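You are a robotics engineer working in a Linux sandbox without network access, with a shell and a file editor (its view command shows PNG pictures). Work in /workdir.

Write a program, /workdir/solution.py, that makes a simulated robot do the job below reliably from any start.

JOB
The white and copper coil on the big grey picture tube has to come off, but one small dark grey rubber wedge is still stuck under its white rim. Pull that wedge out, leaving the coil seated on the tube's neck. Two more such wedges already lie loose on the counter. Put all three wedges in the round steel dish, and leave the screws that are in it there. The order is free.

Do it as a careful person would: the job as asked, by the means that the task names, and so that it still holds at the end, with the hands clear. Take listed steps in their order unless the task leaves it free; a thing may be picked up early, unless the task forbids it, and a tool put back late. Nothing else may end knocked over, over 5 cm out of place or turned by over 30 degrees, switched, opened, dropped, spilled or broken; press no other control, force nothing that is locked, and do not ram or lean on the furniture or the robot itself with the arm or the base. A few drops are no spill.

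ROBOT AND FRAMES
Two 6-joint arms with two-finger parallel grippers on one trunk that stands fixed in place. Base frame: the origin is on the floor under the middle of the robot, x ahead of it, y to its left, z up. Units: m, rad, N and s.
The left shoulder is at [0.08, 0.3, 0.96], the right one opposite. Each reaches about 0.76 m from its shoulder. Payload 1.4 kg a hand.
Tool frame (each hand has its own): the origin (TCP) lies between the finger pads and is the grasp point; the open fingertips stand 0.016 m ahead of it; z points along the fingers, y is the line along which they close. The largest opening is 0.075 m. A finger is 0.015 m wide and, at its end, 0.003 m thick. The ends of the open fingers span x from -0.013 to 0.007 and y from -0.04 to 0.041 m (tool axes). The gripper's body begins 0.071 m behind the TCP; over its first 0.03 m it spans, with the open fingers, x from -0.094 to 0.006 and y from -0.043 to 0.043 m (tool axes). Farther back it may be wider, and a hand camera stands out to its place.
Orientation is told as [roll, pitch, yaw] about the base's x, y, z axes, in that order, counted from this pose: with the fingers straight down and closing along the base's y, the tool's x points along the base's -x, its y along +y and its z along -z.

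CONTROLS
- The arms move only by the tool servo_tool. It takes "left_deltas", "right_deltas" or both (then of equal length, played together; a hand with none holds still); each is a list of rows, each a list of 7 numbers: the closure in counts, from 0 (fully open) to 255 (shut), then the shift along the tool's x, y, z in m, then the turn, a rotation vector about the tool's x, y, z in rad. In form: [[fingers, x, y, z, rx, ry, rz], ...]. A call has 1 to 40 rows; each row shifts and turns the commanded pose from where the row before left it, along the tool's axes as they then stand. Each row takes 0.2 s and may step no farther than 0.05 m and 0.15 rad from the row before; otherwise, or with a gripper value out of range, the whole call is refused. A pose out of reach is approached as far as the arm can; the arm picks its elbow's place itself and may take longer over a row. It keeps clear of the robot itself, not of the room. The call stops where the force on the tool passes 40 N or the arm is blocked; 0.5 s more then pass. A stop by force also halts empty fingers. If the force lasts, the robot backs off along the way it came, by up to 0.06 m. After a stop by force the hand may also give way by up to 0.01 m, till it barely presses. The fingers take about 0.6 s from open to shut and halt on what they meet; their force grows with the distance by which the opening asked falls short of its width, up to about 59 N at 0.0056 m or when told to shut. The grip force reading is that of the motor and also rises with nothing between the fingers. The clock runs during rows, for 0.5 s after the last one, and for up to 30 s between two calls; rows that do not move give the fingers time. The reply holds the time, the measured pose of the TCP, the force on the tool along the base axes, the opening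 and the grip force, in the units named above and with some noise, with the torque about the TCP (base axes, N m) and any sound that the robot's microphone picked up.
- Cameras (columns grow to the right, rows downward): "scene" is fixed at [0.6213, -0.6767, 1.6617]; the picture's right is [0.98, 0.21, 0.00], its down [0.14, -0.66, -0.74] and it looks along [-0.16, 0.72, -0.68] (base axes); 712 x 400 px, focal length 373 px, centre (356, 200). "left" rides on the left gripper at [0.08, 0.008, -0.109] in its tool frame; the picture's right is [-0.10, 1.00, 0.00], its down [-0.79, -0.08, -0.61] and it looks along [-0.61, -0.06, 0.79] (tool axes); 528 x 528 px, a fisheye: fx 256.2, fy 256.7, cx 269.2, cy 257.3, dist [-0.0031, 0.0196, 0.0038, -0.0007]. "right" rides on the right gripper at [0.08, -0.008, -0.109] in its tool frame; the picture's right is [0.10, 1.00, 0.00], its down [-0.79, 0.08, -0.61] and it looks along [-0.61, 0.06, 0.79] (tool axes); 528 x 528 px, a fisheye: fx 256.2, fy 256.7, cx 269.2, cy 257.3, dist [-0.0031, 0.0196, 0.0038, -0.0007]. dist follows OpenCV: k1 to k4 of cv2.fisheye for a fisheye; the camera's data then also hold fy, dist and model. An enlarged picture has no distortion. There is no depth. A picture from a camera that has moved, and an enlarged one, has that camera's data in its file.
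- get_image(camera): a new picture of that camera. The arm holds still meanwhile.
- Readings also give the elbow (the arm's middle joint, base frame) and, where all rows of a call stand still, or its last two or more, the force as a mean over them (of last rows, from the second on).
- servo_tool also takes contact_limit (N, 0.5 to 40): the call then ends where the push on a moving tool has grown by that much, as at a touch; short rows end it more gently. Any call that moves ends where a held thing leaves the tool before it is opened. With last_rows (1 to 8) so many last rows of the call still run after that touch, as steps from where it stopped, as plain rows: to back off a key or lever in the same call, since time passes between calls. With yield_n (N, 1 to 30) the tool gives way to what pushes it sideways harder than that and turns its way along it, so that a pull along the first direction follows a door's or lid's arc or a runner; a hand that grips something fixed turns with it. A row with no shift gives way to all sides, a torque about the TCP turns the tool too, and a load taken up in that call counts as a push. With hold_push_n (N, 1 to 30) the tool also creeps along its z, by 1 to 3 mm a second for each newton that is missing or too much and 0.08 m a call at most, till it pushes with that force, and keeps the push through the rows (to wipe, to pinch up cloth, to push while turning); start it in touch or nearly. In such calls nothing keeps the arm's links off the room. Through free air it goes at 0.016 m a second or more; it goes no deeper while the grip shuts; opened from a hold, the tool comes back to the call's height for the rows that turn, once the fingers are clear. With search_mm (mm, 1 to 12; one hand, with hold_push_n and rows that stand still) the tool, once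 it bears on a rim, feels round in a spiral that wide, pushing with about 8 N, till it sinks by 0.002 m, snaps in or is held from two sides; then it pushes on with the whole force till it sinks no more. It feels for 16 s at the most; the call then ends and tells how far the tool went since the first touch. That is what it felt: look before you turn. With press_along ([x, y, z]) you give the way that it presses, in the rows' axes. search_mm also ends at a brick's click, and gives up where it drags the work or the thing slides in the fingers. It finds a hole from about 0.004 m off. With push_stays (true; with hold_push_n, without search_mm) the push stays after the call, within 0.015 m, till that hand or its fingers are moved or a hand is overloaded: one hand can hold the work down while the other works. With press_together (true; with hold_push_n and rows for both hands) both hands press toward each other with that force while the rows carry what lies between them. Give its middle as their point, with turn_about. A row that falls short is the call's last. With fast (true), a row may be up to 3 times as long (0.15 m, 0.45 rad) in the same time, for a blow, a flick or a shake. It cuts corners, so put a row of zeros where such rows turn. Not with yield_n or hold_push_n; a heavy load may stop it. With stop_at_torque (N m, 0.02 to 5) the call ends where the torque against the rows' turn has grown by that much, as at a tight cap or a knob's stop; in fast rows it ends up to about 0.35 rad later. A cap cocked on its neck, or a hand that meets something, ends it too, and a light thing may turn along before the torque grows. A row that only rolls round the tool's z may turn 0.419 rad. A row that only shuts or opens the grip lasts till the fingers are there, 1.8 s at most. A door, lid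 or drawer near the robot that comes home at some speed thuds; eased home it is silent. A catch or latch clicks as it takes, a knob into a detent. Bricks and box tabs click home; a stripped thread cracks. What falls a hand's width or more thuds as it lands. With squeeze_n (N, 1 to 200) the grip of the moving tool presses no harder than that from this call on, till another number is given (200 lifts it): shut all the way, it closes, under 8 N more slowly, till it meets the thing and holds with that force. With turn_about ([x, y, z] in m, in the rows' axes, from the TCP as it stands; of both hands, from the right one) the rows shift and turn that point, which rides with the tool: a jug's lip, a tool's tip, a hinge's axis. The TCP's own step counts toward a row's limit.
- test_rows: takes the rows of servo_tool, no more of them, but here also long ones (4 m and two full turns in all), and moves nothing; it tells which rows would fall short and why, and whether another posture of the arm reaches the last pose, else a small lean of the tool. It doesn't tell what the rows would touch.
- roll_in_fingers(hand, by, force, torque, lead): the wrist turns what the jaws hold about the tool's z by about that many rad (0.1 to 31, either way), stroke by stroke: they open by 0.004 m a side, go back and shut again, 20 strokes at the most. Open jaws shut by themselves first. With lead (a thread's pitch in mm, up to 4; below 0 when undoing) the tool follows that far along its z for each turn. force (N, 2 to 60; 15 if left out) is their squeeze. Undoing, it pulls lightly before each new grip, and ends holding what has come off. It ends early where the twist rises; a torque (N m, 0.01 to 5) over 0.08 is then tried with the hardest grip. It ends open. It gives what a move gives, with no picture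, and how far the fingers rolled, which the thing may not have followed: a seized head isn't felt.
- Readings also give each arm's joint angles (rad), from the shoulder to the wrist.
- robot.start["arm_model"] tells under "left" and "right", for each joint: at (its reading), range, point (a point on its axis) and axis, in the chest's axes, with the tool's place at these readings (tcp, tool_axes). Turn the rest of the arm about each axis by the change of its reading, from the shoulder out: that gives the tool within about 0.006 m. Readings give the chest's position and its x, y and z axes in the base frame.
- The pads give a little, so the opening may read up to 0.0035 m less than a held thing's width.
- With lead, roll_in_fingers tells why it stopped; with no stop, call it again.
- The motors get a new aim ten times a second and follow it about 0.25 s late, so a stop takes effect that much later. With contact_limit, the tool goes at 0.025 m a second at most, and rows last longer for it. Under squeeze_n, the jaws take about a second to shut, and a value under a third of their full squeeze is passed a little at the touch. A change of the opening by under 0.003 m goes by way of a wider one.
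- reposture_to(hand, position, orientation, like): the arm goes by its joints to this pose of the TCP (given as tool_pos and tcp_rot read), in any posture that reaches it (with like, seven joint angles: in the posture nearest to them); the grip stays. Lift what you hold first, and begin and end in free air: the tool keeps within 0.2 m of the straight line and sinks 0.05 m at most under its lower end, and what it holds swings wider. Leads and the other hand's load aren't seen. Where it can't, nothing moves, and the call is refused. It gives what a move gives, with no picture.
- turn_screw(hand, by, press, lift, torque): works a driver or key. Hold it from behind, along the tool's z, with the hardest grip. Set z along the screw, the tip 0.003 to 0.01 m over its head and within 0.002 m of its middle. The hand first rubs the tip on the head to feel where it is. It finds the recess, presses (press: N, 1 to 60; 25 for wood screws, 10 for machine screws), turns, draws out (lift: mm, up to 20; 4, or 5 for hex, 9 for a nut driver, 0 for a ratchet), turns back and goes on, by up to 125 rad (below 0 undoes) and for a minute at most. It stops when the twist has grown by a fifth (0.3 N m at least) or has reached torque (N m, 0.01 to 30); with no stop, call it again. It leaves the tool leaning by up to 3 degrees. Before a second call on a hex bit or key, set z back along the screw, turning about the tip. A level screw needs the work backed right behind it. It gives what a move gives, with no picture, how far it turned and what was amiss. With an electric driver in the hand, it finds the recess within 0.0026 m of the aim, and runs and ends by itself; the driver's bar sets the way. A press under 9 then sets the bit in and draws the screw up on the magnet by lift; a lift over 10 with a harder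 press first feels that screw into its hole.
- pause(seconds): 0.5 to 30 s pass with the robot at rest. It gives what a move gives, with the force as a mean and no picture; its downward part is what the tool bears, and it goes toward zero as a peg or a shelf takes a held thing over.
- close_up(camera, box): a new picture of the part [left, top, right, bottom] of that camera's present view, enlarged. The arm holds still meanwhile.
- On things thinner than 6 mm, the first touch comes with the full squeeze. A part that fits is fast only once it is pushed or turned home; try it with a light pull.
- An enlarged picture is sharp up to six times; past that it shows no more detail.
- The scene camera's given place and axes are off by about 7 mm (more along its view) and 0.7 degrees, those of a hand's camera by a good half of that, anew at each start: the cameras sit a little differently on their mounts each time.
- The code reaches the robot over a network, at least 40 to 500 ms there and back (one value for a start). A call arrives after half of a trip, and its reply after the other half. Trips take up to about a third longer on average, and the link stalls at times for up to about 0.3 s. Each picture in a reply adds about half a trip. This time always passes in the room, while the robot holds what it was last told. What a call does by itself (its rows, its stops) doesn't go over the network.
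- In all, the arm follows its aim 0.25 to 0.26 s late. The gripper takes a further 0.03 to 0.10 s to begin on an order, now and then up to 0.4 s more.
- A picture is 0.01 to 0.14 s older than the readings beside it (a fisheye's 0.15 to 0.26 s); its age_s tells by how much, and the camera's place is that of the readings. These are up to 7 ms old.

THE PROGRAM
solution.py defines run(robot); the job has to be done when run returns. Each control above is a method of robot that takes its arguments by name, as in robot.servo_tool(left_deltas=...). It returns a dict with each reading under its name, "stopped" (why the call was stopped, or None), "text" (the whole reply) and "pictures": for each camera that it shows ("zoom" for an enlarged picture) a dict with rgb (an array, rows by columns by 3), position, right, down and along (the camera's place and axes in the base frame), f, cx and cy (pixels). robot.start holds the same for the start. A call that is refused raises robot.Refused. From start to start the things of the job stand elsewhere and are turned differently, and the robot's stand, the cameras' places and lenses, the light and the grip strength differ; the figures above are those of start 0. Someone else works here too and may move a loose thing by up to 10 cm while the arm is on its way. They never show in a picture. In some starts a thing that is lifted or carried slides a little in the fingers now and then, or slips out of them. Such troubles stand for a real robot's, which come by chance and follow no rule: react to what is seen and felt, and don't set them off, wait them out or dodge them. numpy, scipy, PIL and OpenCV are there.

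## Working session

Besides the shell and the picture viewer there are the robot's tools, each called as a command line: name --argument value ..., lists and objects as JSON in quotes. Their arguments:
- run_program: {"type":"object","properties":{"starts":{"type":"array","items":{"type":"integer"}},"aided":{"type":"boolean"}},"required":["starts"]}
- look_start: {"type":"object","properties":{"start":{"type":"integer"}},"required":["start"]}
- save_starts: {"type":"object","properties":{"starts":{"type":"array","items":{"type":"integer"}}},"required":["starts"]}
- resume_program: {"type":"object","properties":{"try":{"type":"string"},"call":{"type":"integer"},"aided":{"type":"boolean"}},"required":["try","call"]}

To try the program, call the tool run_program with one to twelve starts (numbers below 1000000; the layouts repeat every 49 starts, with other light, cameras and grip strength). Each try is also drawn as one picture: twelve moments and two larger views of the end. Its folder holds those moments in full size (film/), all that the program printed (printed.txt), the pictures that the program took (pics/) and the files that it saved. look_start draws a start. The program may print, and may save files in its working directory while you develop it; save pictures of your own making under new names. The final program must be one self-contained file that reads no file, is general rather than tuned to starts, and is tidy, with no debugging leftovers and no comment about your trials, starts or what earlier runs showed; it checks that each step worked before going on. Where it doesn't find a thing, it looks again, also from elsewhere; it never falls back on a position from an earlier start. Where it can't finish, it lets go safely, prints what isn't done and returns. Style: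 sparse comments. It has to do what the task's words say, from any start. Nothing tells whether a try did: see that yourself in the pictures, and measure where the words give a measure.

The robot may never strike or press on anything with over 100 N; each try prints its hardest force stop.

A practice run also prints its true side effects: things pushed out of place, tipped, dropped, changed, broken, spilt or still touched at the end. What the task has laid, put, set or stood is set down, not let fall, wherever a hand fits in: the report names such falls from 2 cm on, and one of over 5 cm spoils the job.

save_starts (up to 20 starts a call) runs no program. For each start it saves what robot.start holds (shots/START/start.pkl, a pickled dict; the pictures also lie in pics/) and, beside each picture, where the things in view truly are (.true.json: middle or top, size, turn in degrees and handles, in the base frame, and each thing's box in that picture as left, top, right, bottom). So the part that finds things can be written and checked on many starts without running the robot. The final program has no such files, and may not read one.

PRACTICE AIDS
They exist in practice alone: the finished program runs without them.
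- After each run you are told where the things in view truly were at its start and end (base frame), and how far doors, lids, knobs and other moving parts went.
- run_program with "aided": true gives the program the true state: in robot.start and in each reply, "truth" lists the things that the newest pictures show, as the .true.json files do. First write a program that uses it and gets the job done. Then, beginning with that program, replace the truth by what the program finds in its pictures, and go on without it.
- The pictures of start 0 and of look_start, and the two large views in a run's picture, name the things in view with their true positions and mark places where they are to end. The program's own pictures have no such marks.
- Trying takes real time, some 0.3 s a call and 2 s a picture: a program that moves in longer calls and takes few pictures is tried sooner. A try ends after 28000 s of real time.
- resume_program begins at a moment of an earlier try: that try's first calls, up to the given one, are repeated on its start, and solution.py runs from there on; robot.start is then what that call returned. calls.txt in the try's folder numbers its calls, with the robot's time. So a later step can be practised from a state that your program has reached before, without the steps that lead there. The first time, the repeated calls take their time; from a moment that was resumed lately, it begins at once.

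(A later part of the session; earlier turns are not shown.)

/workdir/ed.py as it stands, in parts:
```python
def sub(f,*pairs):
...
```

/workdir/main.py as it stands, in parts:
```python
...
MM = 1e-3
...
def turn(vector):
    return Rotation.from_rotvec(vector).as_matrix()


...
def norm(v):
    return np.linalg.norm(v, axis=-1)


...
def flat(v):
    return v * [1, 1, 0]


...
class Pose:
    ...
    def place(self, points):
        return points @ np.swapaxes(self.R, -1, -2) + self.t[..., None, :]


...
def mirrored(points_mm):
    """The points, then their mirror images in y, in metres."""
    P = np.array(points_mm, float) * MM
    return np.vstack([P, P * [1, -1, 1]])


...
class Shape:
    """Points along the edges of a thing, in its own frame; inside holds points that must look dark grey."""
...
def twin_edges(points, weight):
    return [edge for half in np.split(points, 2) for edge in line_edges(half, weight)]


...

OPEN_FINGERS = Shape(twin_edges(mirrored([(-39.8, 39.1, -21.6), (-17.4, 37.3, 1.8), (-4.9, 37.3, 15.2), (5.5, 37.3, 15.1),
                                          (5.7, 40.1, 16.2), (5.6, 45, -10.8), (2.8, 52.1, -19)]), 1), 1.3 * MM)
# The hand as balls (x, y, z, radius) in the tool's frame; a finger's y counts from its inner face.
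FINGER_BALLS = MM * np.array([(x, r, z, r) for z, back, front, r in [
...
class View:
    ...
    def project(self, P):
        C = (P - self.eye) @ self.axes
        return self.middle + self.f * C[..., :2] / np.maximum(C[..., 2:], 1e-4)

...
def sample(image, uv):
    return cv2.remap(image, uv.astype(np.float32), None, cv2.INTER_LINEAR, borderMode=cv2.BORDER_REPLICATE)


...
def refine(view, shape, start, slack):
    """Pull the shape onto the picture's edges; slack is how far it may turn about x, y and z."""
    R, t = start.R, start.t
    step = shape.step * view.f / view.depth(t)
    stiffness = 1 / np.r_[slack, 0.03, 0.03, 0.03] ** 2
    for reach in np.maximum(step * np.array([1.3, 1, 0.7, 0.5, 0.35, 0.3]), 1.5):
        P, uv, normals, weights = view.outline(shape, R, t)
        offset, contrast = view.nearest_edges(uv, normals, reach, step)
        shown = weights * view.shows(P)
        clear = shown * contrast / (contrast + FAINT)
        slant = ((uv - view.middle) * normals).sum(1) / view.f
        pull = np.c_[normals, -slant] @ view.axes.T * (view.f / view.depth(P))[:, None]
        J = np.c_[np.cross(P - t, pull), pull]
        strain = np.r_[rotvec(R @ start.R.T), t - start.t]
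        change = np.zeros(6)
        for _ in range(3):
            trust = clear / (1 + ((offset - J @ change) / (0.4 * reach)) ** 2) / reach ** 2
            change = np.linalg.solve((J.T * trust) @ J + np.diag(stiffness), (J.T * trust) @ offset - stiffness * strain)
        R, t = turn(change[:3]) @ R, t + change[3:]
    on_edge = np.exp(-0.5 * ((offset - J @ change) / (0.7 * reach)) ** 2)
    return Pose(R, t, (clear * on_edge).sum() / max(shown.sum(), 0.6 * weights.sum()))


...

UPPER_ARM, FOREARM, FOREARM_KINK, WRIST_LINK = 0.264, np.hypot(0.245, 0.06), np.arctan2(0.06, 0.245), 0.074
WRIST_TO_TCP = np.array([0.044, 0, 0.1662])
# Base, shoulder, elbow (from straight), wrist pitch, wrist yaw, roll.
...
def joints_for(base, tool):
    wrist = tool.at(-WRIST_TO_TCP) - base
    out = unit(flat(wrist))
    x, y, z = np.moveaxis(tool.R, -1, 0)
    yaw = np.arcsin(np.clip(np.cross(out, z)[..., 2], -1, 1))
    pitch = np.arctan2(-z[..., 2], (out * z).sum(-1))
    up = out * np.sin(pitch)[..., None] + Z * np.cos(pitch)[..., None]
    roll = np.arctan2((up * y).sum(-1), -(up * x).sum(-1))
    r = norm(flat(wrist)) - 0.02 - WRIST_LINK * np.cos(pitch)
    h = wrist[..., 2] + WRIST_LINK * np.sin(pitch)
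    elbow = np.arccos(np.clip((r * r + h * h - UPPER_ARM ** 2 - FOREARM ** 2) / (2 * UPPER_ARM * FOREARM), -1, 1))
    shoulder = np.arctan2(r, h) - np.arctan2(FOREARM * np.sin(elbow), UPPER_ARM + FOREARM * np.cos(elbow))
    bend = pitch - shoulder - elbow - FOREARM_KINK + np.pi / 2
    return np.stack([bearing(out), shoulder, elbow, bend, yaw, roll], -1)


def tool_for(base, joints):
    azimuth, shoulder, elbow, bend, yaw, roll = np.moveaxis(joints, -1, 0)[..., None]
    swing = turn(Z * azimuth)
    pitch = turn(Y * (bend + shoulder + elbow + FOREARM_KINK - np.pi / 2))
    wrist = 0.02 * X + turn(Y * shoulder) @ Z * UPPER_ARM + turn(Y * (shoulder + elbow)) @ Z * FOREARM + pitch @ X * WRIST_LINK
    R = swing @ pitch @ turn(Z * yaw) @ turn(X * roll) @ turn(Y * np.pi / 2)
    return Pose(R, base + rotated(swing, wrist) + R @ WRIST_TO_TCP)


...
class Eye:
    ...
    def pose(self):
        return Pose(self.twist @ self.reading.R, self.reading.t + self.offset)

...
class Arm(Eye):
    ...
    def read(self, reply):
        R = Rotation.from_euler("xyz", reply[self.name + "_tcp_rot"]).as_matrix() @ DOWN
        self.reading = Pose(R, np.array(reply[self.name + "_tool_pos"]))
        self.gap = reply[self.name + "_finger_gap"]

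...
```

```bash
cd /workdir && sed -n 760,1180p main.py
```

```text
def see_round(eye, shape, near, spread, range_doubt):
    middle = Z * shape.points[:, 2].max() / 2
    view = eye.look(near + middle, norm(shape.points - middle).max() + 0.6 * spread)
    fit, = upright(view, [near])
    for share in (1, 0.4):
        guesses = [Pose(turn((i * X + j * Y) * share * DEG) @ fit.R, fit.t) for i, j in product((-3, 0, 3), repeat=2)]
        fit = match(view, shape, guesses, spread * share, TILTING, 1 + share * range_doubt * np.linspace(-1, 1, 7))[0]
    return fit


def find_round(eye, shape, areas, least):
    """Sightings of an upright round thing anywhere in these areas of the counter."""
    for middle in areas:
        view = eye.look(middle, 0.3)
        spots = scatter(middle, 0.23, 0.055)
        fits = match(view, shape, upright(view, spots[view.shows(spots)]), 0.04, TILTING, (0.86, 0.93, 1, 1.07), 6)
        for rough in distinct(fits, 0.2, 0.08)[:2]:
            fit = see_round(eye, shape, rough.t, 0.06, 0.18)
            if fit.score > least and abs(fit.t[2] - COUNTER) < 0.06:
                yield fit


def see_screws(view, dish):
    floor = dish + Z * FLOOR_HEIGHT
    fits = match(view, SCREW, upright(view, scatter(floor, 0.055, 0.013)), 0.008, RIGID, (1,), 30)
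    return distinct([at_height(view, fit, floor[2]) for fit in fits], LIKELY, 0.016)


def find_tube(eyes):
    """The tube's pose that puts copper where its coil is and its dark band behind bright counter."""
    edge = ring(1, 0, 60)
    edge /= tube_share(edge)[:, None]
    coil = np.vstack([ring(r, COPPER_HEIGHT + z, 8) for r in (0.015, 0.04) for z in (-0.008, 0.008)])
    maps = []
    for eye in eyes:
        view = eye.look(np.array([0.7, 0.7 * eye.pose.t[1], COUNTER + 0.08]), 0.45)
        red, green, blue = np.moveaxis(view.smooth + 10, -1, 0)
        copper = ((red / green - 1.25) * 3).clip(0, 1) * (green > 1.15 * blue)
        maps.append((view, cv2.GaussianBlur(copper, (0, 0), 3), np.log(red)))

    def tube(x, y, yaw):
        return Pose(turn(outer(yaw, Z)), np.stack(np.broadcast_arrays(x, y, COUNTER), -1))

    def likeness(pose, view, copper, tone):
        band, counter = pose.place(edge + Z * 0.04), pose.place(edge * 1.05)
        front = (unit(counter - band + Z * 0.04) * unit(view.eye - band)).sum(-1).clip(0)
        contrast = (sample(tone, view.project(counter)) - sample(tone, view.project(band))).clip(0, 0.7) / 0.7
        return sample(copper, view.project(pose.place(coil))).mean(-1) * (contrast * front).sum(-1) / (front.sum(-1) + 1)

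    def cost(*choice):
        return -np.mean([np.sqrt(likeness(tube(*choice), *each)) for each in maps], 0)

    best = cheapest(cost, (0.55, 0.92), (-0.5, 0.5), (-2, 2))
    return Pose(tube(*best).R, tube(*best).t, -cost(*best[:, None])[0])


def find_stuck(eye, tube):
    """Sightings of a wedge that sticks out from under the coil's rim on the camera's side."""
    view = eye.look(tube.t + Z * STUCK_HEIGHT, 0.13)
    turns = turn(Z * (bearing(view.eye - tube.t) + np.arange(-80, 81, 5)[:, None] * DEG))
    guesses = [Pose(R @ turn(Y * STUCK_SLOPE), tube.t + R @ (STUCK_RADIUS, 0, STUCK_HEIGHT)) for R in turns]
    for rough in distinct(match(view, STUCK_WEDGE, guesses, 0.02, FREE, tries=7), 0.2, 0.03)[:3]:
        view = eye.look(rough.t, 0.04)
        fit = match(view, STUCK_WEDGE, turned(rough, (-8, 0, 8)), 0.01, FREE)[0]
        wedge = at_height(view, fit, COUNTER + STUCK_HEIGHT)
        if fit.score > LIKELY and norm(coil_foot(wedge) - tube.t) < 0.04:
            yield wedge


def coil_foot(stuck):
    return flat(stuck.t) - STUCK_RADIUS * unit(flat(stuck.R @ X)) + Z * COUNTER


def turned(pose, angles, axis=Z):
    return [Pose(turn(axis * angle * DEG) @ pose.R, pose.t) for angle in angles]


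def see_wedges(view, bench, spots, spread):
    """Wedges that lie near these spots in any way, each set down on the ground along its line of sight."""
    found = []
    for spot in bench.under(spots):
        slope = bench.slope(spot)
        guesses = [guess for rest in RESTS for guess in turned(
            Pose(slope @ rest, spot + Z * (abs(rest[2]) @ WEDGE_HALF)), range(0, 360, 10), slope @ Z)]
        fit = match(view, WEDGE, guesses, spread, FREE, (1,), 8)[0]
        up = fit.R.T @ slope @ Z
        axis = abs(up).argmax()
        line = view.eye + (fit.t - view.eye) * np.linspace(0.88, 1.12, 300)[:, None]
        t = line[abs(line[:, 2] - bench.ground(line) - WEDGE_HALF[axis]).argmin()]
        found.append(Pose(turn(np.cross(fit.R[:, axis] * np.sign(up[axis]), slope @ Z)) @ fit.R, t, fit.score))
    return distinct(found, LIKELY, 0.018)


def dark_spots(view, bench, middle):
    """Small dark things on the open ground round this point, darkest first."""
    axis = np.arange(-0.25, 0.25, 0.0025)
    P = bench.under(middle + np.dstack(np.meshgrid(axis, axis, 0))) + Z * WEDGE_HALF[2]
    light = sample(view.smooth, view.project(P)).max(-1) + 10
    around = cv2.morphologyEx(light, cv2.MORPH_CLOSE, cv2.getStructuringElement(cv2.MORPH_ELLIPSE, (23, 23)))
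    darkness = cv2.GaussianBlur(1 - light / around, (0, 0), 3)
    peaks = (darkness > 0.25) & (darkness == cv2.dilate(darkness, np.ones((13, 13))))
    spots = P[peaks][np.argsort(-darkness[peaks])]
    in_the_open = (bench.sight(spots, view.eye) > 0) & (bench.from_dish(spots) > RIM_RADIUS)
    spots = spots[view.shows(spots) & in_the_open & (abs(spots - middle).max(1) < 0.235)]
    return [spot for spot in spots if unit(view.eye - spot) @ bench.slope(spot) @ Z > 0.3]


# ---------------------------------------------------------------- the job

WEDGES = 3
ATTEMPTS = 18
# Where the left hand waits and looks (x, y, z, yaw, tilt); the right one mirrors it.
LOOKOUTS = [(0.38, 0.25, 1.22, -8, 46), (0.41, 0.17, 1.17, 0, 44), (0.37, 0.33, 1.2, -20, 48)]


class Job:
    def __init__(self, robot):
        self.arms = [Arm(robot, "right"), Arm(robot, "left")]
        self.eyes = [*self.arms, Eye(robot, "scene")]
        self.bench = Bench()
        self.setbacks = self.placed = 0
        self.freed = False
        self.lost_at = []

    # ---- moving

    def lookout(self, arm):
        x, y, z, yaw, tilt = LOOKOUTS[self.setbacks % len(LOOKOUTS)]
        return Pose(facing(yaw * arm.side * DEG, tilt * DEG), np.array([x, y * arm.side, z]))

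    def travel(self, arm, goal):
        """Go to the goal by the lowest route that keeps clear of everything."""
        balls = arm.balls(max(arm.gap, arm.opening))
        start, goal = arm.pose, arm.eased(goal)

        def route(rises):
            return [arm.eased(end.shifted(Z * rise)) for end, rise in zip((start, goal), rises) if rise] + [goal]

        def cost(rises):
            stops = route(rises)
            path = arm.sweep([start, *stops])
            lack = (0.03 - self.bench.clearance(path, balls)[1:]).clip(0) / 0.01
            return sum(rises) + 3 * lack ** 3 @ norm(np.diff(path.t, axis=0)) + 1000 * sum(map(arm.strain, stops))

        for stop in route(min(product((0, 0.03, 0.06, 0.1, 0.15), repeat=2), key=cost)):
            arm.move(stop)

    def retire(self, arm):
        arm.opening = WIDE_OPEN
        if self.bench.dish is None:
            if arm.pose.t[2] < COUNTER:
                arm.move(Pose(facing(0, 15 * DEG), flat(arm.pose.t) + (0.02, 0, COUNTER + 0.13)))
            arm.move(self.lookout(arm))
        elif norm(arm.pose.t - self.lookout(arm).t) > 0.06:
            self.travel(arm, self.lookout(arm))

    def touch_down(self, arm, goal, look, tolerance):
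        """Come down on the goal, looking on the way, till the hand bears lightly on the ground."""
        trim = np.zeros(3)
        for _ in range(3):
            arm.move(goal.shifted(trim + Z * LAST_LOOK), step=0.01)
            if not look():
                raise Trouble("what the hand goes for is no longer where it was seen")
            lag = flat(arm.aim.at(PAD) - arm.reading.at(PAD))
            arm.move(goal.shifted(trim + 0.6 * lag - Z * PRESS), step=0.008)
            look()
            miss = arm.pose.at(PAD) - goal.at(PAD)
            if max(norm(flat(miss)), miss[2]) < tolerance:
                return
            trim = trim - 0.7 * miss.clip(-0.01, 0.01)
        raise Trouble("the hand did not come down where it should")

    def lift(self, arm, by=HOVER):
        arm.move(arm.pose.shifted(Z * by), step=0.012)

    # ---- looking

    def see_dish(self, eye, doubt=0.04):
        """Set the eye right by the dish, or the dish's place by the eye; tells whether the dish was in sight."""
        bench = self.bench
        fit = None if bench.dish is None else see_round(eye, DISH, bench.dish, 0.06, 0.09)
        if not fit or fit.score < SURE:
            fits = find_round(eye, DISH, AREAS, SURE)
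            fit = next((fit for fit in fits if see_screws(eye.look(fit.t, 0.07), fit.t)), None)
        if fit:
            bench.dish = eye.anchor(fit, fit.t, 0) if bench.dish is None else eye.anchor(fit, bench.dish, doubt)
        return bool(fit)

    def inspect_dish(self, arm):
        bench = self.bench
        self.travel(arm, pads_at(facing(bearing(bench.dish - arm.base), 35 * DEG), bench.dish + Z * 0.125))
        if not self.see_dish(arm):
            raise Trouble("the dish is not in sight")
        view = arm.look(bench.dish + Z * 0.02, 0.075)
        bench.screws = see_screws(view, bench.dish)
        found = see_wedges(view, bench, bench.dish + ring(0.036, 0, 8), 0.02)
        bench.stowed = [wedge for wedge in found if bench.from_dish(wedge.t) < FLOOR_RADIUS]

    def get_bearings(self):
        """Set both arms right by the dish, from near and from afar, and find what stands in their way."""
        bench = self.bench = Bench()
        for arm in self.arms[::(-1) ** self.setbacks]:
            arm.twist, arm.offset = np.eye(3), np.zeros(3)
            arm.calibrate()
            if not self.see_dish(arm, doubt=0.08):
                raise Trouble("the dish is not in sight")
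            self.inspect_dish(arm)
            self.retire(arm)
            self.see_dish(arm, doubt=0.08)
        tube = find_tube(self.arms)
        if tube.score < SURE:
            raise Trouble("the picture tube is not in sight")
        bench.tube = tube
        for arm, area in zip(self.arms, AREAS[1:]):
            for mug in find_round(arm, MUG, [area], PLAIN):
                bench.posts += [(mug.t, 0.044, 0.08), (mug.t - 0.05 * X, 0.025, 0.08)]
            bench.posts += [(bottle.t, 0.034, 0.216) for bottle in find_round(arm, BOTTLE, [area], 0.36)]

    def ready_eyes(self, eyes):
        return (eye for eye in eyes if self.see_dish(eye))

    def seek_stuck(self):
        bench = self.bench
        eyes = self.ready_eyes(sorted(self.eyes, key=lambda eye: norm(eye.pose.t - bench.tube.t)))
        bench.stuck = next((wedge for eye in eyes for wedge in find_stuck(eye, bench.tube)), None)
        if bench.stuck and not self.setbacks:
            bench.tube.t = coil_foot(bench.stuck)

    def seek_loose(self):
        """Look for the wedges that are still missing; a doubtful sighting counts once a second camera agrees."""
        bench = self.bench
        bench.loose, sightings = [], []
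        wanted = WEDGES - min(self.placed, len(bench.stowed)) - bool(bench.stuck)
        for eye in self.ready_eyes(self.eyes if wanted > 0 else []):
            earlier = distinct(sightings, LIKELY, 0.02)
            for spot in chain([wedge.t for wedge in earlier], self.likely_spots(eye)):
                view = eye.look(spot, 0.05)
                for wedge in see_wedges(view, bench, spot[None], 0.03):
                    if bench.from_dish(wedge.t) < FLOOR_RADIUS or bench.stuck and alike(wedge, bench.stuck):
                        continue
                    sightings.append(wedge)
                    plain = wedge.score > PLAIN and bench.sight(wedge.t, view.eye) > 0
                    if plain or any(alike(wedge, other) for other in earlier):
                        bench.loose = distinct([*bench.loose, wedge], LIKELY, 0.02)
                if len(bench.loose) >= wanted:
                    return
            if bench.loose:
                return

    def likely_spots(self, eye):
        on_tube = []
        for middle in AREAS:
            spots = dark_spots(eye.look(middle, 0.25), self.bench, middle)
            spots = [spot for spot in spots if min(norm(spot - arm.base) for arm in self.arms) < 0.78]
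            on_tube += [spot for spot in spots if spot[2] > COUNTER + TUBE_SHOULDER][:2]
            yield from [spot for spot in spots if spot[2] < COUNTER + TUBE_SHOULDER][:3 + self.setbacks]
        if self.setbacks:
            yield from [*on_tube, *self.lost_at]

    def see_again(self, arm, wedge, doubt=0.006, slack=RIGID):
        """Set the arm right by a wedge; false if its place is in full view and it is not there."""
        shape = STUCK_WEDGE if wedge is self.bench.stuck else WEDGE
        view = arm.look(wedge.t, 0.033 + doubt)
        turns = (-slack[2], 0, slack[2])
        guesses = [guess for by in ring(0.6 * doubt, 0, 5) for guess in turned(wedge.shifted(by), turns)]
        for fit in match(view, shape, guesses, doubt, slack, 1 + doubt * np.array([-3, 0, 3]), 4):
            if fit.score > LIKELY and norm(fit.t - wedge.t) < 1.5 * doubt:
                arm.offset, wedge.R = arm.offset + wedge.t - fit.t, fit.R
                return True
        return wedge is not self.bench.stuck and self.bench.sight(wedge.t, view.eye, wedge) < 0.008

    def see_dish_again(self, arm):
        dish = self.bench.dish
        if arm.pose.at(arm.mount.t)[2] < COUNTER + RIM_HEIGHT + 0.035:
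            return True
        fit = match(arm.look(dish + Z * 0.03, 0.1), DISH, [Pose(LEVEL, dish)], 0.01, TILTING, (0.96, 1, 1.04))[0]
        there = fit.score > LIKELY and norm(fit.t - dish) < 0.015
        if there:
            arm.offset = arm.offset + dish - fit.t
        return there

    # ---- handling

    def plan(self, arm, wedge):
        plans = [plan_grasp(self.bench, arm, wedge)]
        if wedge is not self.bench.stuck:
            if plans[0].cost > 4:
                plans.append(plan_grasp(self.bench, arm, wedge, lengthwise=True))
            if min(plan.cost for plan in plans) > 8:
                plans.append(plan_nudge(self.bench, arm, wedge))
        return min(plans, key=lambda plan: plan.cost)

    def hover(self, plan, wedge):
        if plan.room < -0.007 or plan.arm.strain(plan.goal) > 0:
            raise Trouble("the hand cannot get at a wedge")
        plan.arm.opening = plan.opening
        self.travel(plan.arm, plan.goal.shifted(Z * HOVER))
        if not self.see_again(plan.arm, wedge, 0.022, FREE):
            raise Trouble("the wedge is no longer where it was seen")

    def pull_out(self, arm, wedge):
        start, way = arm.reading, wedge.R @ X
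        arm.play([start])
        for _ in range(8):
            arm.play([arm.aim.shifted(way * 0.004 * k) for k in (1, 2, 3)])
            if (arm.reading.at(PAD) - start.at(PAD)) @ way > 0.028:
                return
        raise Trouble("the wedge did not come out")

    def fetch(self, wedge):
        bench = self.bench
        near = min(self.arms, key=lambda arm: norm(wedge.t - arm.base))
        arms = [arm for arm in self.arms if arm is near or norm(wedge.t - arm.base) < 0.66]
        plan = min((self.plan(arm, wedge) for arm in arms), key=lambda plan: plan.cost)
        arm = plan.arm
        self.hover(plan, wedge)
        if arm.strain(plan.goal, 0.08) > 0:
            plan = self.plan(arm, wedge)
            self.hover(plan, wedge)
        if plan.stroke is not None:
            arm.move(plan.goal.shifted(-Z * PRESS), step=0.008)
            arm.move(plan.goal.shifted(plan.stroke - Z * PRESS), step=0.006)
            self.lift(arm)
            return
        self.touch_down(arm, plan.goal, lambda: self.see_again(arm, wedge), 0.0065)
        held = arm.pose.inverse() @ wedge
        side = held.R[:, abs(held.R[1]).argmax()]
        squaring = turn(np.cross(side * np.sign(side[1]), Y))
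        arm.grip(0, sink=0.004)
        if wedge is bench.stuck and arm.gap > EMPTY:
            self.pull_out(arm, wedge)
            self.freed, bench.stuck = arm.gap > EMPTY, None
        arm.held = Pose(squaring @ held.R, (PAD + squaring @ (held.t - PAD)) * [1, 0, 1])
        bench.loose = [other for other in bench.loose if other is not wedge]
        self.lift(arm, 0.035)

    def stow(self, arm):
        bench = self.bench
        for _ in range(3):
            dish, plan = bench.dish, plan_placing(bench, arm)
            self.travel(arm, plan.goal.shifted(Z * HOVER))
            if not self.see_dish(arm) or bench.dish is not dish:
                self.inspect_dish(arm)
            elif arm.strain(plan.goal, 0.05) == 0:
                break
        else:
            raise Trouble("the wedge could not be brought over the dish")
        self.touch_down(arm, plan.goal, lambda: self.see_dish_again(arm), 0.013)
        arm.grip(plan.opening)
        arm.held = None
        self.placed += 1
        self.lift(arm)
        self.inspect_dish(arm)

    def step(self):
        """Do the next piece of the job; tells whether all is done."""
        for arm in self.arms:
            if arm.held:
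                self.stow(arm)
        for arm in self.arms:
            self.retire(arm)
        if not self.bench.tube:
            self.get_bearings()
        bench = self.bench
        if not self.freed:
            self.seek_stuck()
        if not bench.stuck or self.setbacks:
            self.seek_loose()
        wedges = [wedge for wedge in [bench.stuck, *bench.loose] if wedge]
        if wedges:
            self.fetch(wedges[self.setbacks % len(wedges)])
        elif len(bench.stowed) < WEDGES:
            self.inspect_dish(self.arms[self.setbacks % 2])
            raise Trouble("a wedge is not in sight")
        return not wedges

    def recover(self):
        """Open the hands that hold nothing and take them up; a wedge that got away may have fallen into the dish."""
        self.setbacks += 1
        for arm in self.arms:
            pads = arm.pose.at(PAD)
            lost = arm.held and arm.gap < EMPTY
            if lost:
                arm.held, self.lost_at = None, self.bench.under(scatter(pads, 0.05, 0.045))
            if not arm.held:
                arm.grip(max(arm.opening, min(arm.gap + 0.009, WIDE_OPEN)))
            if self.bench.tube and pads[2] < self.bench.ground(pads) + 0.04:
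                self.lift(arm)
            if lost and self.bench.from_dish(pads) < 0.15:
                self.inspect_dish(arm)

    def set_aside(self, arm):
        """Lay the held wedge on the open counter behind the dish."""
        spots = self.bench.dish + ring(0.13, WEDGE_HALF[2])
        spot = max(spots[spots[:, 0] > self.bench.dish[0]], key=self.bench.room)
        goal = pads_at(facing(bearing(spot - arm.base), 35 * DEG), spot)
        self.travel(arm, goal.shifted(Z * HOVER))
        arm.move(goal.shifted(-Z * PRESS), step=0.008)
        arm.grip(arm.gap + 0.02)
        arm.held = None


def run(robot):
    job = Job(robot)
    troubles = Trouble, robot.Refused
    for _ in range(ATTEMPTS):
        try:
            if job.step():
                print("All three wedges are in the dish.")
                return
        except troubles as trouble:
            print(f"Setback: {trouble}.")
            with suppress(*troubles):
                job.recover()
    for arm in job.arms:
        with suppress(*troubles):
            if arm.held:
                job.set_aside(arm)
            job.retire(arm)
    print(f"Not done: {len(job.bench.stowed)} of the {WEDGES} wedges were last seen in the dish"
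          + ("." if job.freed else ", and the stuck one was not pulled out."))
```

```bash
cd /workdir && ls runs | tail -15 && cat trace.py && cat tr.sh && cat s15.py && cat runs/021_start80/printed.txt && tail -60 runs/021_start80/trace.txt | cut -c1-200
```

```text
020_start19
020_start21
020_start23
021_start73
021_start74
021_start75
021_start77
021_start78
021_start79
021_start80
021_start81
021_start82
021_start84
021_start85
021_start86

# ======== development tracing
import warnings;warnings.simplefilter('ignore',UserWarning)
import time as _time, pickle as _pickle, sys as _sys
np.set_printoptions(precision=3,suppress=True,linewidth=200)
_G=globals();_depth=[0];_T=[0.0];_LOG=[];_OUT=open('trace.txt','w')
def _p(*a): print('%5.1f'%_T[0],'  '*_depth[0],*a,file=_OUT,flush=True)
def _ang(R):
    e=Rotation.from_matrix(R@DOWN.T).as_euler('ZXY')/DEG;return np.round([e[0],-e[2],e[1]])
def _s(x):
    if isinstance(x,Pose):
        e=Rotation.from_matrix(x.R).as_euler('ZYX')/DEG;return '<%s %s %.2f>'%(x.t,e.round(),x.score)
    if isinstance(x,Plan): return 'plan(%s cost %.1f pad %s %s open %.0f room %.1f el %.2f %s)'%(x.arm.name,x.cost,x.goal.at(PAD),_ang(x.goal.R),x.opening/MM,x.room/MM,x.arm.joints(x.goal)[2],x.stroke)
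    if isinstance(x,Eye): return x.name
    if isinstance(x,Shape): return [k for k,v in _G.items() if v is x][0]
    if isinstance(x,(list,tuple)): return '['+' '.join(map(_s,x[:6]))+']'
    if isinstance(x,np.ndarray): return str(x).replace('\n','') if x.size<20 else str(x[:6]).replace('\n','')
    if isinstance(x,(float,int,bool,str)) or x is None: return str(x)
    return ''
def _wrap(owner,name,pre=False,post=None):
    f=_G[name] if owner is None else getattr(owner,name)
    def g(*a,**k):
        if pre: _p(name,*[_s(x) for x in a]);_depth[0]+=1
        try: r=f(*a,**k)
        except Trouble as e:
            if not hasattr(e,'told'): _p('TROUBLE',name,e);e.told=1
            raise
        finally:
            if pre:_depth[0]-=1
        if post: _p(name,post(r,*a))
        elif not pre: _p(name,*[_s(x) for x in a if isinstance(x,(Eye,Shape))],'->',_s(r))
        return r
    if owner is None:_G[name]=g
    else: setattr(owner,name,g)
for _n in 'see_round see_screws find_tube see_wedges dark_spots plan_grasp plan_nudge plan_placing'.split(): _wrap(None,_n)
for _n in 'get_bearings seek_stuck seek_loose inspect_dish fetch stow pull_out touch_down'.split(): _wrap(Job,_n,True)
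_wrap(Job,'see_dish_again',post=lambda r,j,a:'%.2f offset %s'%(_LOG[-1]['fits'][0][3],(a.offset/MM).round()))
_wrap(Job,'see_again',post=lambda r,j,a,w,*x:'%.2f offset %s pad-w %s'%(_LOG[-1]['fits'][0][3],(a.offset/MM).round(),(w.inverse().at(a.pose.at(PAD))/MM).round()))
_wrap(Eye,'anchor',post=lambda r,e,f,*a:'%s %.2f twist %s offset %s'%(e.name,f.score,(rotvec(e.twist)/DEG).round(1),(e.offset/MM).round()))
_wrap(Arm,'play',post=lambda r,a,*x:'%s pad %s %s lag %s F %s gap %.1f'%(a.name,a.pose.at(PAD),_ang(a.pose.R),((a.aim.at(PAD)-a.reading.at(PAD))/MM).round(),_F[a.name],a.gap/MM))
_F={};_match=match
def match(view,shape,guesses,*a,**k):
    r=_match(view,shape,guesses,*a,**k);_LOG[view.n]['fits'].append((_s(shape),r[0].R,r[0].t,r[0].score));_LOG[view.n]['who']=_sys._getframe(1).f_code.co_name
    return r
_vi=View.__init__
def _init(view,*a):
    _vi(view,*a);view.n=len(_LOG);_LOG.append(dict(t=_T[0],png=cv2.imencode('.jpg',view.rgb.astype(np.uint8),[1,97])[1],f=view.f,middle=view.middle,eye=view.eye,axes=view.axes,fits=[],truth=_TR[0],who=[n for n in (_sys._getframe(i).f_code.co_name for i in(2,3)) if n[0]!='<'][0],cam=_CAM[0]))
View.__init__=_init
_TR=[None];_CAM=['']
class _Robot:
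    def __init__(s,r): s.r=r;s.start=r.start;s.Refused=r.Refused
    def __getattr__(s,n):
        def f(**k):
            x=getattr(s.r,n)(**k);_T[0]=x.get('t',_T[0]);_TR[0]=x.get('truth');_CAM[0]=k.get('camera')
            for side in('left','right'):
                if side+'_ft_force' in x:_F[side]=x[side+'_ft_force']
            if n=='servo_tool':
                tx=[l for l in x['text'].split('\n') if not l.startswith(('left','right','chest','t:')) and l.strip()]
                if tx:_p('TEXT',tx)
            return x
        return f
_run=run
def run(robot):
    t0=_time.process_time()
    try:_run(_Robot(robot))
    finally:_pickle.dump(_LOG,open('log.pkl','wb'));print('t',_T[0],'pics',len(_LOG),'cpu',round(_time.process_time()-t0))
ATTEMPTS=12
# tr.sh run t0 t1 [pattern]
awk -v a=$2 -v b=$3 '$1>=a && $1<=b' runs/$1/trace.txt | grep -E "${4:-DROP|TROUBLE|fetch|plan_|stow|see_wedges -> \[<|seek_|TEXT}" | sed 's/  */ /g' | cut -c1-${5:-170}
# s15.py n  pat:who:t0:t1:minscore:count ...
from dev import *
ims=[]
for a in sys.argv[2:]:
  pat,who,t0,t1,ms,c=a.split(':')
  for e in [e for e in runlog(pat) if e['who'] in who.split(',') and float(t0)<=e['t']<=float(t1) and max(f[3] for f in e['fits'])>=float(ms)][:int(c)]:
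    v=mkview(e);im=None;F=[f for f in e['fits'] if f[3]>=float(ms)]
    for s,R,t,sc in F: im=draw(v,getattr(main,s),Pose(R,t),None,'',.7,im)
    if e['cam']!='scene': im=im[::-1,::-1].copy()
    cv2.putText(im,e['name']+' %s t%.0f %.2f'%(e['cam'][0],e['t'],max(f[3] for f in F)),(3,24),0,.8,(0,255,255),2);ims.append(cv2.resize(im,(528,528)))
n=int(sys.argv[1]);sheet(ims,n,'v/a.png',min(1,3/n))
Setback: a wedge is not in sight.
All three wedges are in the dish.
t 248.9 pics 93 cpu 61
194.0      play right pad [0.496 0.009 0.963] [71. 32.  3.] lag [ 0.  1. -6.] F [-5.3, -4.6, -2.7] gap 17.5
194.0      see_dish_again 0.48 offset [13. -8. -4.]
197.0      play right pad [0.496 0.011 0.927] [71. 32.  3.] lag [ -1.  -0. -12.] F [-0.3, -1.9, 3.0] gap 17.5
197.0      see_dish_again 0.35 offset [12. -8. -4.]
198.3    play right pad [0.496 0.011 0.925] [71. 32.  3.] lag [ -1.  -1. -10.] F [0.0, -1.0, 0.8] gap 26.7
200.8    play right pad [0.498 0.012 0.984] [71. 33.  3.] lag [-2. -1. -4.] F [-3.2, -1.3, 0.2] gap 26.7
200.8    inspect_dish  right
205.4      play right pad [0.529 0.035 1.026] [36. 40.  0.] lag [-1. -0. -1.] F [-3.6, -3.2, -2.1] gap 26.7
205.4      see_round right DISH -> <[0.53  0.041 0.902] [-140.    2.   -1.] 0.66>
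205.4      anchor right 0.66 twist [-5.1 -0.4  3.8] offset [11. -9. -6.]
205.4      see_screws -> [<[0.507 0.047 0.913] [-128.    0.   -0.] 0.50> <[0.551 0.047 0.913] [-139.    0.    0.] 0.50> <[0.53  0.008 0.913] [-149.   -0.    0.] 0.39>]
205.4      see_wedges -> [<[0.57  0.024 0.92 ] [-132.   -0.    0.] 0.60> <[0.536 0.077 0.92 ] [-173.    0.   -0.] 0.50>]
215.0  play right pad [ 0.39  -0.246  1.214] [ 8. 47. -0.] lag [-3. -3. -2.] F [1.9, 1.2, 4.4] gap 75.0
215.0  seek_loose 
215.0    see_round right DISH -> <[0.533 0.029 0.899] [-132.    0.    2.] 0.60>
215.0    anchor right 0.60 twist [-4.2  0.8  3.6] offset [12. -8. -6.]
215.0    dark_spots -> [[0.453 0.043 0.906] [ 0.808 -0.167  0.906] [0.658 0.13  0.98 ] [0.698 0.073 0.906]]
215.0    see_wedges -> []
215.0    see_wedges -> []
215.0    see_wedges -> [<[0.69  0.084 0.943] [-52.  -0. -90.] 0.31>]
215.0    dark_spots -> [[ 0.738 -0.517  0.906] [ 0.505 -0.472  0.906] [ 0.68  -0.522  0.906] [ 0.688 -0.547  0.906] [ 0.523 -0.56   0.906] [ 0.81  -0.167  0.906]]
215.0    see_wedges -> [<[ 0.782 -0.555  0.907] [148.   0. 180.] 0.32>]
215.0    see_wedges -> []
215.0    see_wedges -> []
215.0    dark_spots -> [[0.703 0.253 1.055] [0.59  0.243 0.984] [0.655 0.133 0.979]]
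215.0    see_round left DISH -> <[0.539 0.031 0.908] [139.   2.  -0.] 0.57>
215.0    anchor left 0.57 twist [ 6.1  0.3 -1.3] offset [11. -2. -4.]
215.0    see_wedges -> []
215.0    see_wedges -> []
215.0    dark_spots -> [[0.7   0.073 0.906] [ 0.803 -0.16   0.906]]
215.0    see_wedges -> []
215.0    see_wedges -> []
215.0    dark_spots -> [[ 0.498 -0.492  0.906] [ 0.45  -0.49   0.906] [ 0.785 -0.41   0.906] [ 0.745 -0.415  0.906]]
215.0    see_wedges -> []
215.0    see_wedges -> []
215.0    see_wedges -> []
215.0    dark_spots -> [[0.62  0.51  0.992] [0.65  0.348 1.057] [0.673 0.298 1.054] [0.505 0.388 0.984] [0.738 0.428 1.059] [0.53  0.34  0.985]]
215.0    see_round scene DISH -> <[0.525 0.036 0.89 ] [-65.  -1.  -0.] 0.72>
215.0    anchor scene 0.72 twist [ 1.   0.4 -0. ] offset [  8. -17.  -2.]
215.0    see_wedges -> []
215.0    see_wedges -> []
215.0    dark_spots -> [[ 0.533 -0.042  0.906] [ 0.42  -0.182  0.906] [0.665 0.128 0.984] [0.633 0.18  0.986] [0.778 0.08  0.98 ]]
215.0    see_wedges -> []
215.0    see_wedges -> []
215.0    dark_spots -> [[ 0.418 -0.267  0.906] [ 0.42  -0.182  0.906] [ 0.415 -0.347  0.906]]
215.0    see_wedges -> []
215.0    see_wedges -> []
215.0    see_wedges -> [<[ 0.415 -0.352  0.909] [ 2. -0. 90.] 0.32>]
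215.0    dark_spots -> [[0.735 0.24  1.06 ] [0.798 0.268 1.06 ] [0.663 0.398 1.055] [0.548 0.323 0.991] [0.665 0.128 0.984] [0.585 0.253 0.985]]
215.0  inspect_dish  right
232.4    play right pad [0.53  0.033 1.031] [35. 38.  0.] lag [-2.  2. -6.] F [3.8, 2.0, 3.4] gap 75.0
232.4    see_round right DISH -> <[0.526 0.037 0.901] [-140.   -0.   -1.] 0.65>
232.4    anchor right 0.65 twist [-4.9 -0.3  3.6] offset [11. -9. -6.]
232.4    see_screws -> [<[0.506 0.047 0.913] [-128.    0.   -0.] 0.51> <[0.55  0.048 0.913] [-139.    0.    0.] 0.50> <[0.529 0.009 0.913] [-149.   -0.    0.] 0.36>]
232.4    see_wedges -> [<[0.569 0.024 0.92 ] [-132.   -0.   -0.] 0.60> <[0.535 0.076 0.92 ] [-173.   -0.    0.] 0.58> <[0.493 0.007 0.92 ] [  59.    0. -180.] 0.35>]
237.0  play right pad [0.529 0.032 1.03 ] [35. 39. -1.] lag [-1.  1. -5.] F [-0.1, 0.8, 0.8] gap 75.0
238.1  play left pad [0.389 0.249 1.211] [-9. 46.  1.] lag [-2.  0.  0.] F [-0.2, -0.1, -0.4] gap 74.2
244.5  play right pad [ 0.42  -0.166  1.159] [ 1. 43. -0.] lag [-2. -4.  3.] F [0.6, 0.6, -0.1] gap 75.0
248.9  play left pad [0.415 0.171 1.165] [-0. 44.  0.] lag [ 3. -1. -3.] F [0.4, 0.9, 2.0] gap 74.2
248.9  seek_loose 
```

```bash
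cd /workdir && python s15.py 3 '021_start80:see_wedges:205:206:0.3:1' '021_start80:see_wedges:232:233:0.3:1' '021_start80:see_dish_again:196:198:0.1:1'; for s in 73 78 81; do echo == $s; cat runs/021_start$s/printed.txt; grep -B8 -A0 TROUBLE runs/021_start$s/trace.txt | cut -c1-170;  grep -E "fetch" runs/021_start$s/trace.txt | cut -c1-170; done; sh tr.sh 021_start80 160 200 '.'
```

```text
== 73
Setback: what the hand goes for is no longer where it was seen.
All three wedges are in the dish.
t 271.1 pics 70 cpu 50
181.7    see_wedges -> [<[ 0.668 -0.265  0.907] [126.  -0.  -0.] 0.58>]
181.7  fetch  <[ 0.668 -0.265  0.907] [126.  -0.  -0.] 0.58>
181.7    plan_grasp right -> plan(right cost 1.6 pad [ 0.665 -0.262  0.908] [-40.  43.   4.] open 43 room 11.6 el 0.41 None)
194.9    play right pad [ 0.665 -0.262  0.969] [-40.  45.   7.] lag [ 1. -0. -6.] F [-8.5, -1.0, -2.3] gap 42.6
194.9    see_again 0.52 offset [ 3.  3. -3.] pad-w [10. -2. 65.]
194.9    touch_down  right <[ 0.659 -0.258  0.916] [136.  43. 175.] 0.00>  0.0065
197.8      play right pad [ 0.666 -0.261  0.943] [-40.  45.   6.] lag [-0. -1. -5.] F [3.2, 0.8, 1.6] gap 42.6
197.8      see_again 0.00 offset [ 3.  3. -3.] pad-w [ 4. -1. 36.]
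197.8      TROUBLE touch_down what the hand goes for is no longer where it was seen
 50.1  fetch  <[0.658 0.219 1.05 ] [-167.   19.   -2.] 0.52>
117.8  fetch  <[ 0.682 -0.171  0.906] [97. -0. -0.] 0.61>
181.7  fetch  <[ 0.668 -0.265  0.907] [126.  -0.  -0.] 0.58>
212.8  fetch  <[ 0.617 -0.22   0.906] [130.   0.   0.] 0.58>
== 78
Setback: what the hand goes for is no longer where it was seen.
All three wedges are in the dish.
t 248.5 pics 66 cpu 48
111.6    see_wedges -> [<[ 0.524 -0.174  0.907] [-7. -0. -0.] 0.54>]
111.6  fetch  <[ 0.684 -0.19   0.906] [-157.   -0.   -0.] 0.54>
111.6    plan_grasp right -> plan(right cost 0.4 pad [ 0.68  -0.191  0.907] [21. 41. -1.] open 43 room 20.7 el 0.42 None)
121.8    play right pad [ 0.679 -0.193  0.969] [21. 45. -1.] lag [ 2.  2. -7.] F [-4.1, -1.3, 0.1] gap 43.1
121.8    see_again 0.58 offset [-2.  5. -8.] pad-w [ 5. -3. 63.]
121.8    touch_down  right <[ 0.673 -0.194  0.915] [-158.   41. -179.] 0.00>  0.0065
124.5      play right pad [ 0.679 -0.192  0.94 ] [21. 43. -1.] lag [ 1.  0. -3.] F [-9.1, -0.9, -1.8] gap 43.1
124.5      see_again 0.00 offset [-2.  5. -8.] pad-w [ 5. -1. 34.]
124.5      TROUBLE touch_down what the hand goes for is no longer where it was seen
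 47.3  fetch  <[0.655 0.22  1.05 ] [-168.   19.   -1.] 0.49>
111.6  fetch  <[ 0.684 -0.19   0.906] [-157.   -0.   -0.] 0.54>
140.8  fetch  <[ 0.531 -0.174  0.907] [ -6.   0. 180.] 0.49>
198.1  fetch  <[ 0.642 -0.164  0.906] [-160.    0.   -0.] 0.57>
== 81
Setback: the wedge is no longer where it was seen.
All three wedges are in the dish.
t 256.4 pics 75 cpu 53
117.5    see_wedges -> []
117.5    dark_spots -> [[ 0.618 -0.317  0.906] [ 0.673 -0.217  0.906] [ 0.65  -0.217  0.906] [ 0.56  -0.5    0.906] [ 0.42  -0.235  0.906] [ 0.42  -0.312  0.906]]
117.5    see_wedges -> [<[ 0.625 -0.321  0.907] [131.   0.  -0.] 0.60>]
117.5    see_wedges -> [<[ 0.664 -0.216  0.907] [-9. -0. -0.] 0.63>]
117.5  fetch  <[ 0.664 -0.216  0.907] [-9. -0. -0.] 0.63>
117.5    plan_grasp right -> plan(right cost 0.1 pad [ 0.668 -0.217  0.907] [-8. 37.  1.] open 43 room 30.3 el 0.43 None)
129.5    play right pad [ 0.666 -0.217  0.967] [-8. 41.  2.] lag [ 2.  0. -5.] F [-0.5, -0.4, 0.6] gap 42.9
129.5    see_again 0.00 offset [  3.  -3. -13.] pad-w [ 3. -1. 61.]
129.5    TROUBLE fetch the wedge is no longer where it was seen
 48.6  fetch  <[0.704 0.22  1.05 ] [-167.   19.   -1.] 0.54>
117.5  fetch  <[ 0.664 -0.216  0.907] [-9. -0. -0.] 0.63>
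129.5    TROUBLE fetch the wedge is no longer where it was seen
143.4  fetch  <[ 0.625 -0.322  0.906] [130.   0.  -0.] 0.53>
199.0  fetch  <[ 0.626 -0.269  0.907] [-35.   0.   0.] 0.64>
161.3 play right pad [ 0.39 -0.248 1.21 ] [ 8. 46. 0.] lag [-2. -1. 2.] F [-0.5, 1.1, -3.2] gap 74.8
161.3 seek_loose 
161.3 see_round right DISH -> <[0.542 0.031 0.899] [-131. 1. 1.] 0.61>
161.3 anchor right 0.61 twist [-4.7 0. 4. ] offset [ 9. -9. -2.]
161.3 dark_spots -> [[ 0.69 -0.132 0.906] [0.453 0.038 0.906] [ 0.825 -0.165 0.906] [0.615 0.2 0.982] [0.653 0.143 0.982] [ 0.39 -0.185 0.906]]
161.3 see_wedges -> [<[ 0.704 -0.131 0.906] [165. 0. 0.] 0.59>]
161.3 fetch <[ 0.704 -0.131 0.906] [165. 0. 0.] 0.59>
161.3 plan_grasp right -> plan(right cost 2.3 pad [ 0.698 -0.129 0.909] [-4. 46. 6.] open 43 room 10.7 el 0.35 None)
171.8 play right pad [ 0.698 -0.13 0.971] [-3. 50. 8.] lag [-0. 1. -7.] F [-13.4, -5.2, -3.0] gap 43.0
171.8 see_again 0.63 offset [ 16. -4. -14.] pad-w [-3. -7. 52.]
171.8 touch_down right <[ 0.69 -0.129 0.916] [170. 45. 171.] 0.00> 0.0065
173.8 play right pad [ 0.698 -0.129 0.936] [-4. 46. 6.] lag [ 0. -0. 3.] F [11.3, 3.5, 2.3] gap 43.0
173.8 see_again 0.63 offset [18. -2. -7.] pad-w [ 3. -3. 35.]
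176.8 play right pad [ 0.7 -0.129 0.911] [-4. 47. 6.] lag [ -2. -1. -14.] F [6.2, 2.0, 4.4] gap 43.0
176.8 see_again 0.55 offset [19. -1. -8.] pad-w [ 3. -3. 3.]
178.1 play right pad [ 0.703 -0.129 0.909] [-4. 48. 6.] lag [ -4. 1. -17.] F [8.0, 4.2, 5.3] gap 17.6
180.1 play right pad [ 0.703 -0.128 0.949] [-4. 48. 7.] lag [ 1. -0. -5.] F [-10.4, -2.3, -3.5] gap 17.5
180.1 stow right
180.1 plan_placing right -> plan(right cost 4.0 pad [0.496 0.01 0.927] [72. 32. 3.] open 27 room 6.0 el 0.89 None)
189.2 play right pad [0.499 0.008 1.005] [71. 31. 3.] lag [-3. 2. 7.] F [6.4, 3.5, 2.6] gap 17.5
191.8 play right pad [0.498 0.009 0.975] [71. 31. 4.] lag [-2. 1. 8.] F [11.7, 5.5, 4.1] gap 17.5
191.8 see_round right DISH -> <[0.531 0.038 0.896] [-111. -2. -0.] 0.54>
191.8 anchor right 0.54 twist [-2.9 -1. 3.8] offset [14. -7. -6.]
191.8 touch_down right <[0.495 0.004 0.936] [-110. 32. 176.] 0.00> 0.013
194.0 play right pad [0.496 0.009 0.963] [71. 32. 3.] lag [ 0. 1. -6.] F [-5.3, -4.6, -2.7] gap 17.5
194.0 see_dish_again 0.48 offset [13. -8. -4.]
197.0 play right pad [0.496 0.011 0.927] [71. 32. 3.] lag [ -1. -0. -12.] F [-0.3, -1.9, 3.0] gap 17.5
197.0 see_dish_again 0.35 offset [12. -8. -4.]
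198.3 play right pad [0.496 0.011 0.925] [71. 32. 3.] lag [ -1. -1. -10.] F [0.0, -1.0, 0.8] gap 26.7
```

View /workdir/v/a.png

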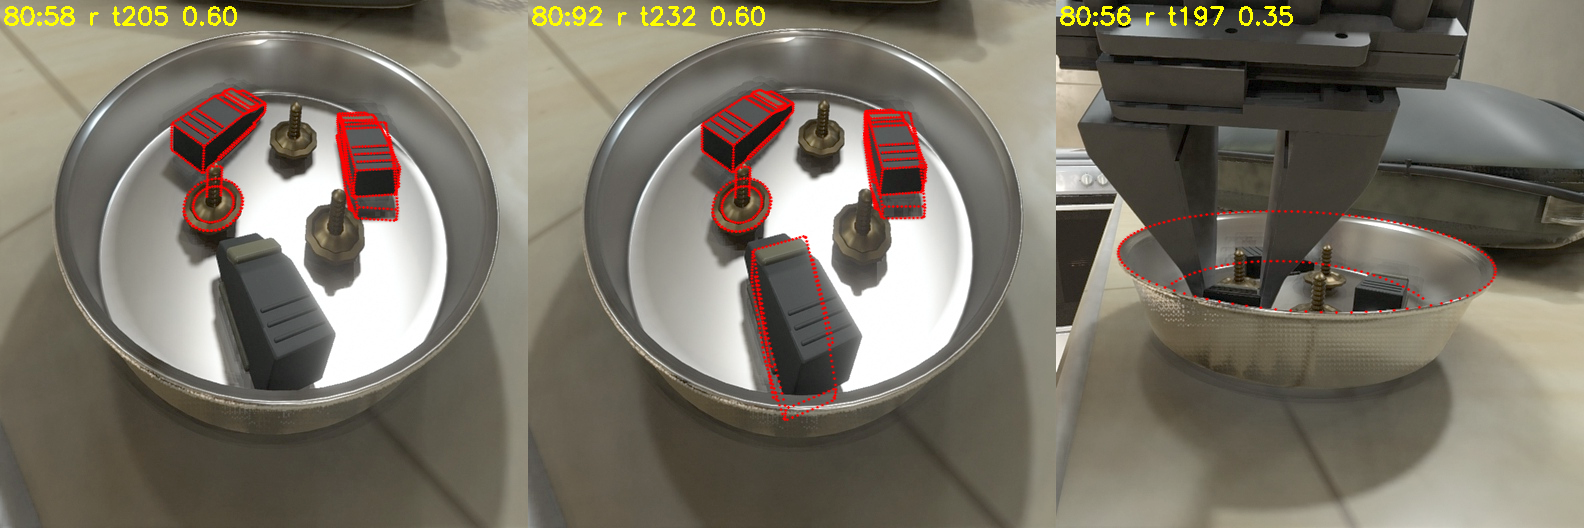

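```bash
cd /workdir && cat ed.py && cat drop.py && awk 'length>120{print FILENAME": "FNR": "length}' src/*.py; python - <<'E'
import ast,re,collections
s=open('main.py').read();t=ast.parse(s)
c=collections.Counter(re.findall(r'[A-Za-z_]\w*',s))
names=set()
for n in ast.walk(t):
    if isinstance(n,(ast.FunctionDef,ast.ClassDef)):names.add(n.name)
    if isinstance(n,ast.Name) and isinstance(n.ctx,ast.Store):names.add(n.id)
    if isinstance(n,ast.Attribute) and isinstance(n.ctx,ast.Store):names.add(n.attr)
    if isinstance(n,ast.alias):names.add(n.asname or n.name)
    if isinstance(n,ast.arg):names.add(n.arg)
print([n for n in names if c[n]<2])
for f in ast.walk(t):
    if isinstance(f,ast.FunctionDef):
        st={n.id for n in ast.walk(f) if isinstance(n,ast.Name) and isinstance(n.ctx,ast.Store)}|{a.arg for a in f.args.args}
        ld={n.id for n in ast.walk(f) if isinstance(n,ast.Name) and isinstance(n.ctx,ast.Load)}
        if st-ld-{'_','self'}:print(f.name,st-ld)
E
```

```text
def sub(f,*pairs):
    import glob
    f,=glob.glob('/workdir/src/'+f+'*') if len(f)==1 else [f]
    s=open(f).read()
    for a,b in zip(pairs[::2],pairs[1::2]):
        if isinstance(a,tuple):
            i=s.index(a[0]);j=s.index(a[1],i+1) if a[1] else len(s);s=s[:i]+b+s[j:]
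        else:
            assert a in s,(f,a);s=s.replace(a,b)
    open(f,'w').write(s)
import random as _rnd
_play=Arm.play;_drops=[0]
def _dplay(arm,poses,rest=0):
    fr=[_sys._getframe(i).f_code.co_name for i in (1,2,3)]
    if arm.held and 'travel' in fr and len(poses)>12 and _drops[0]<_NDROP and (_drops[0]==0)==(arm.name=='left'):
        _drops[0]+=1;k=int(len(poses)*_rnd.uniform(0,.8))
        _play(arm,poses[:k],1);h=arm.held;arm.held=None;_p('DROP',arm.pose.at(PAD));print('test drop at',arm.pose.at(PAD));arm.grip(.035);arm.held=h;arm.grip(0)
    return _play(arm,poses,rest)
Arm.play=_dplay;_NDROP=2;ATTEMPTS=11
src/b_shapes.py: 108: 122
src/c_view.py: 143: 121
src/d_arm.py: 31: 127
src/g_find.py: 80: 121
['__matmul__', 'run', '__getitem__']
```

```bash
cd /workdir && cp main.py best3.py && python - <<'E'
from ed import sub
sub('b',("OPEN_FINGERS = Shape(","# The hand as balls"),
'''FINGER_OUTLINE = mirrored([(-39.8, 39.1, -21.6), (-17.4, 37.3, 1.8), (-4.9, 37.3, 15.2), (5.5, 37.3, 15.1),
                           (5.7, 40.1, 16.2), (5.6, 45, -10.8), (2.8, 52.1, -19)])
OPEN_FINGERS = Shape(twin_edges(FINGER_OUTLINE, 1), 1.3 * MM)
''')
sub('c','''            trust = clear / (1 + ((offset - J @ change) / (0.4 * reach)) ** 2) / reach ** 2
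            change = np.linalg.solve((J.T * trust) @ J + np.diag(stiffness), (J.T * trust) @ offset - stiffness * strain)
''','''            trusted = J.T * clear / (1 + ((offset - J @ change) / (0.4 * reach)) ** 2) / reach ** 2
            change = np.linalg.solve(trusted @ J + np.diag(stiffness), trusted @ offset - stiffness * strain)
''')
sub('d','''    wrist = 0.02 * X + turn(Y * shoulder) @ Z * UPPER_ARM + turn(Y * (shoulder + elbow)) @ Z * FOREARM + pitch @ X * WRIST_LINK
''','''    reach = turn(Y * shoulder) @ Z * UPPER_ARM + turn(Y * (shoulder + elbow)) @ Z * FOREARM
    wrist = SHOULDER_LINK * X + reach + pitch @ X * WRIST_LINK
''','''UPPER_ARM, FOREARM, FOREARM_KINK, WRIST_LINK = 0.264, np.hypot(0.245, 0.06), np.arctan2(0.06, 0.245), 0.074
''','''SHOULDER_LINK, UPPER_ARM, WRIST_LINK = 0.02, 0.264, 0.074
FOREARM, FOREARM_KINK = np.hypot(0.245, 0.06), np.arctan2(0.06, 0.245)
''',"norm(flat(wrist)) - 0.02 - WRIST_LINK","norm(flat(wrist)) - SHOULDER_LINK - WRIST_LINK")
sub('g','''        return sample(copper, view.project(pose.place(coil))).mean(-1) * (contrast * front).sum(-1) / (front.sum(-1) + 1)
''','''        coppery = sample(copper, view.project(pose.place(coil))).mean(-1)
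        return coppery * (contrast * front).sum(-1) / (front.sum(-1) + 1)
''')
s=open('src/f_plan.py').read().rstrip('\n')+'\n';open('src/f_plan.py','w').write(s)
E
head -4 src/g_find.py; tail -3 src/e_bench.py | cat -A | cut -c1-60; head -3 src/f_plan.py| cat -A | cut -c1-60
```

```text
# ---------------------------------------------------------------- finding things

PLAIN, SURE, LIKELY = 0.48, 0.42, 0.3
        over_ground = P[..., 2] - self.ground(P) + (balls[:,
        return (np.minimum(self.room(P, but), over_ground) -
$
$
# ----------------------------------------------------------
$
```

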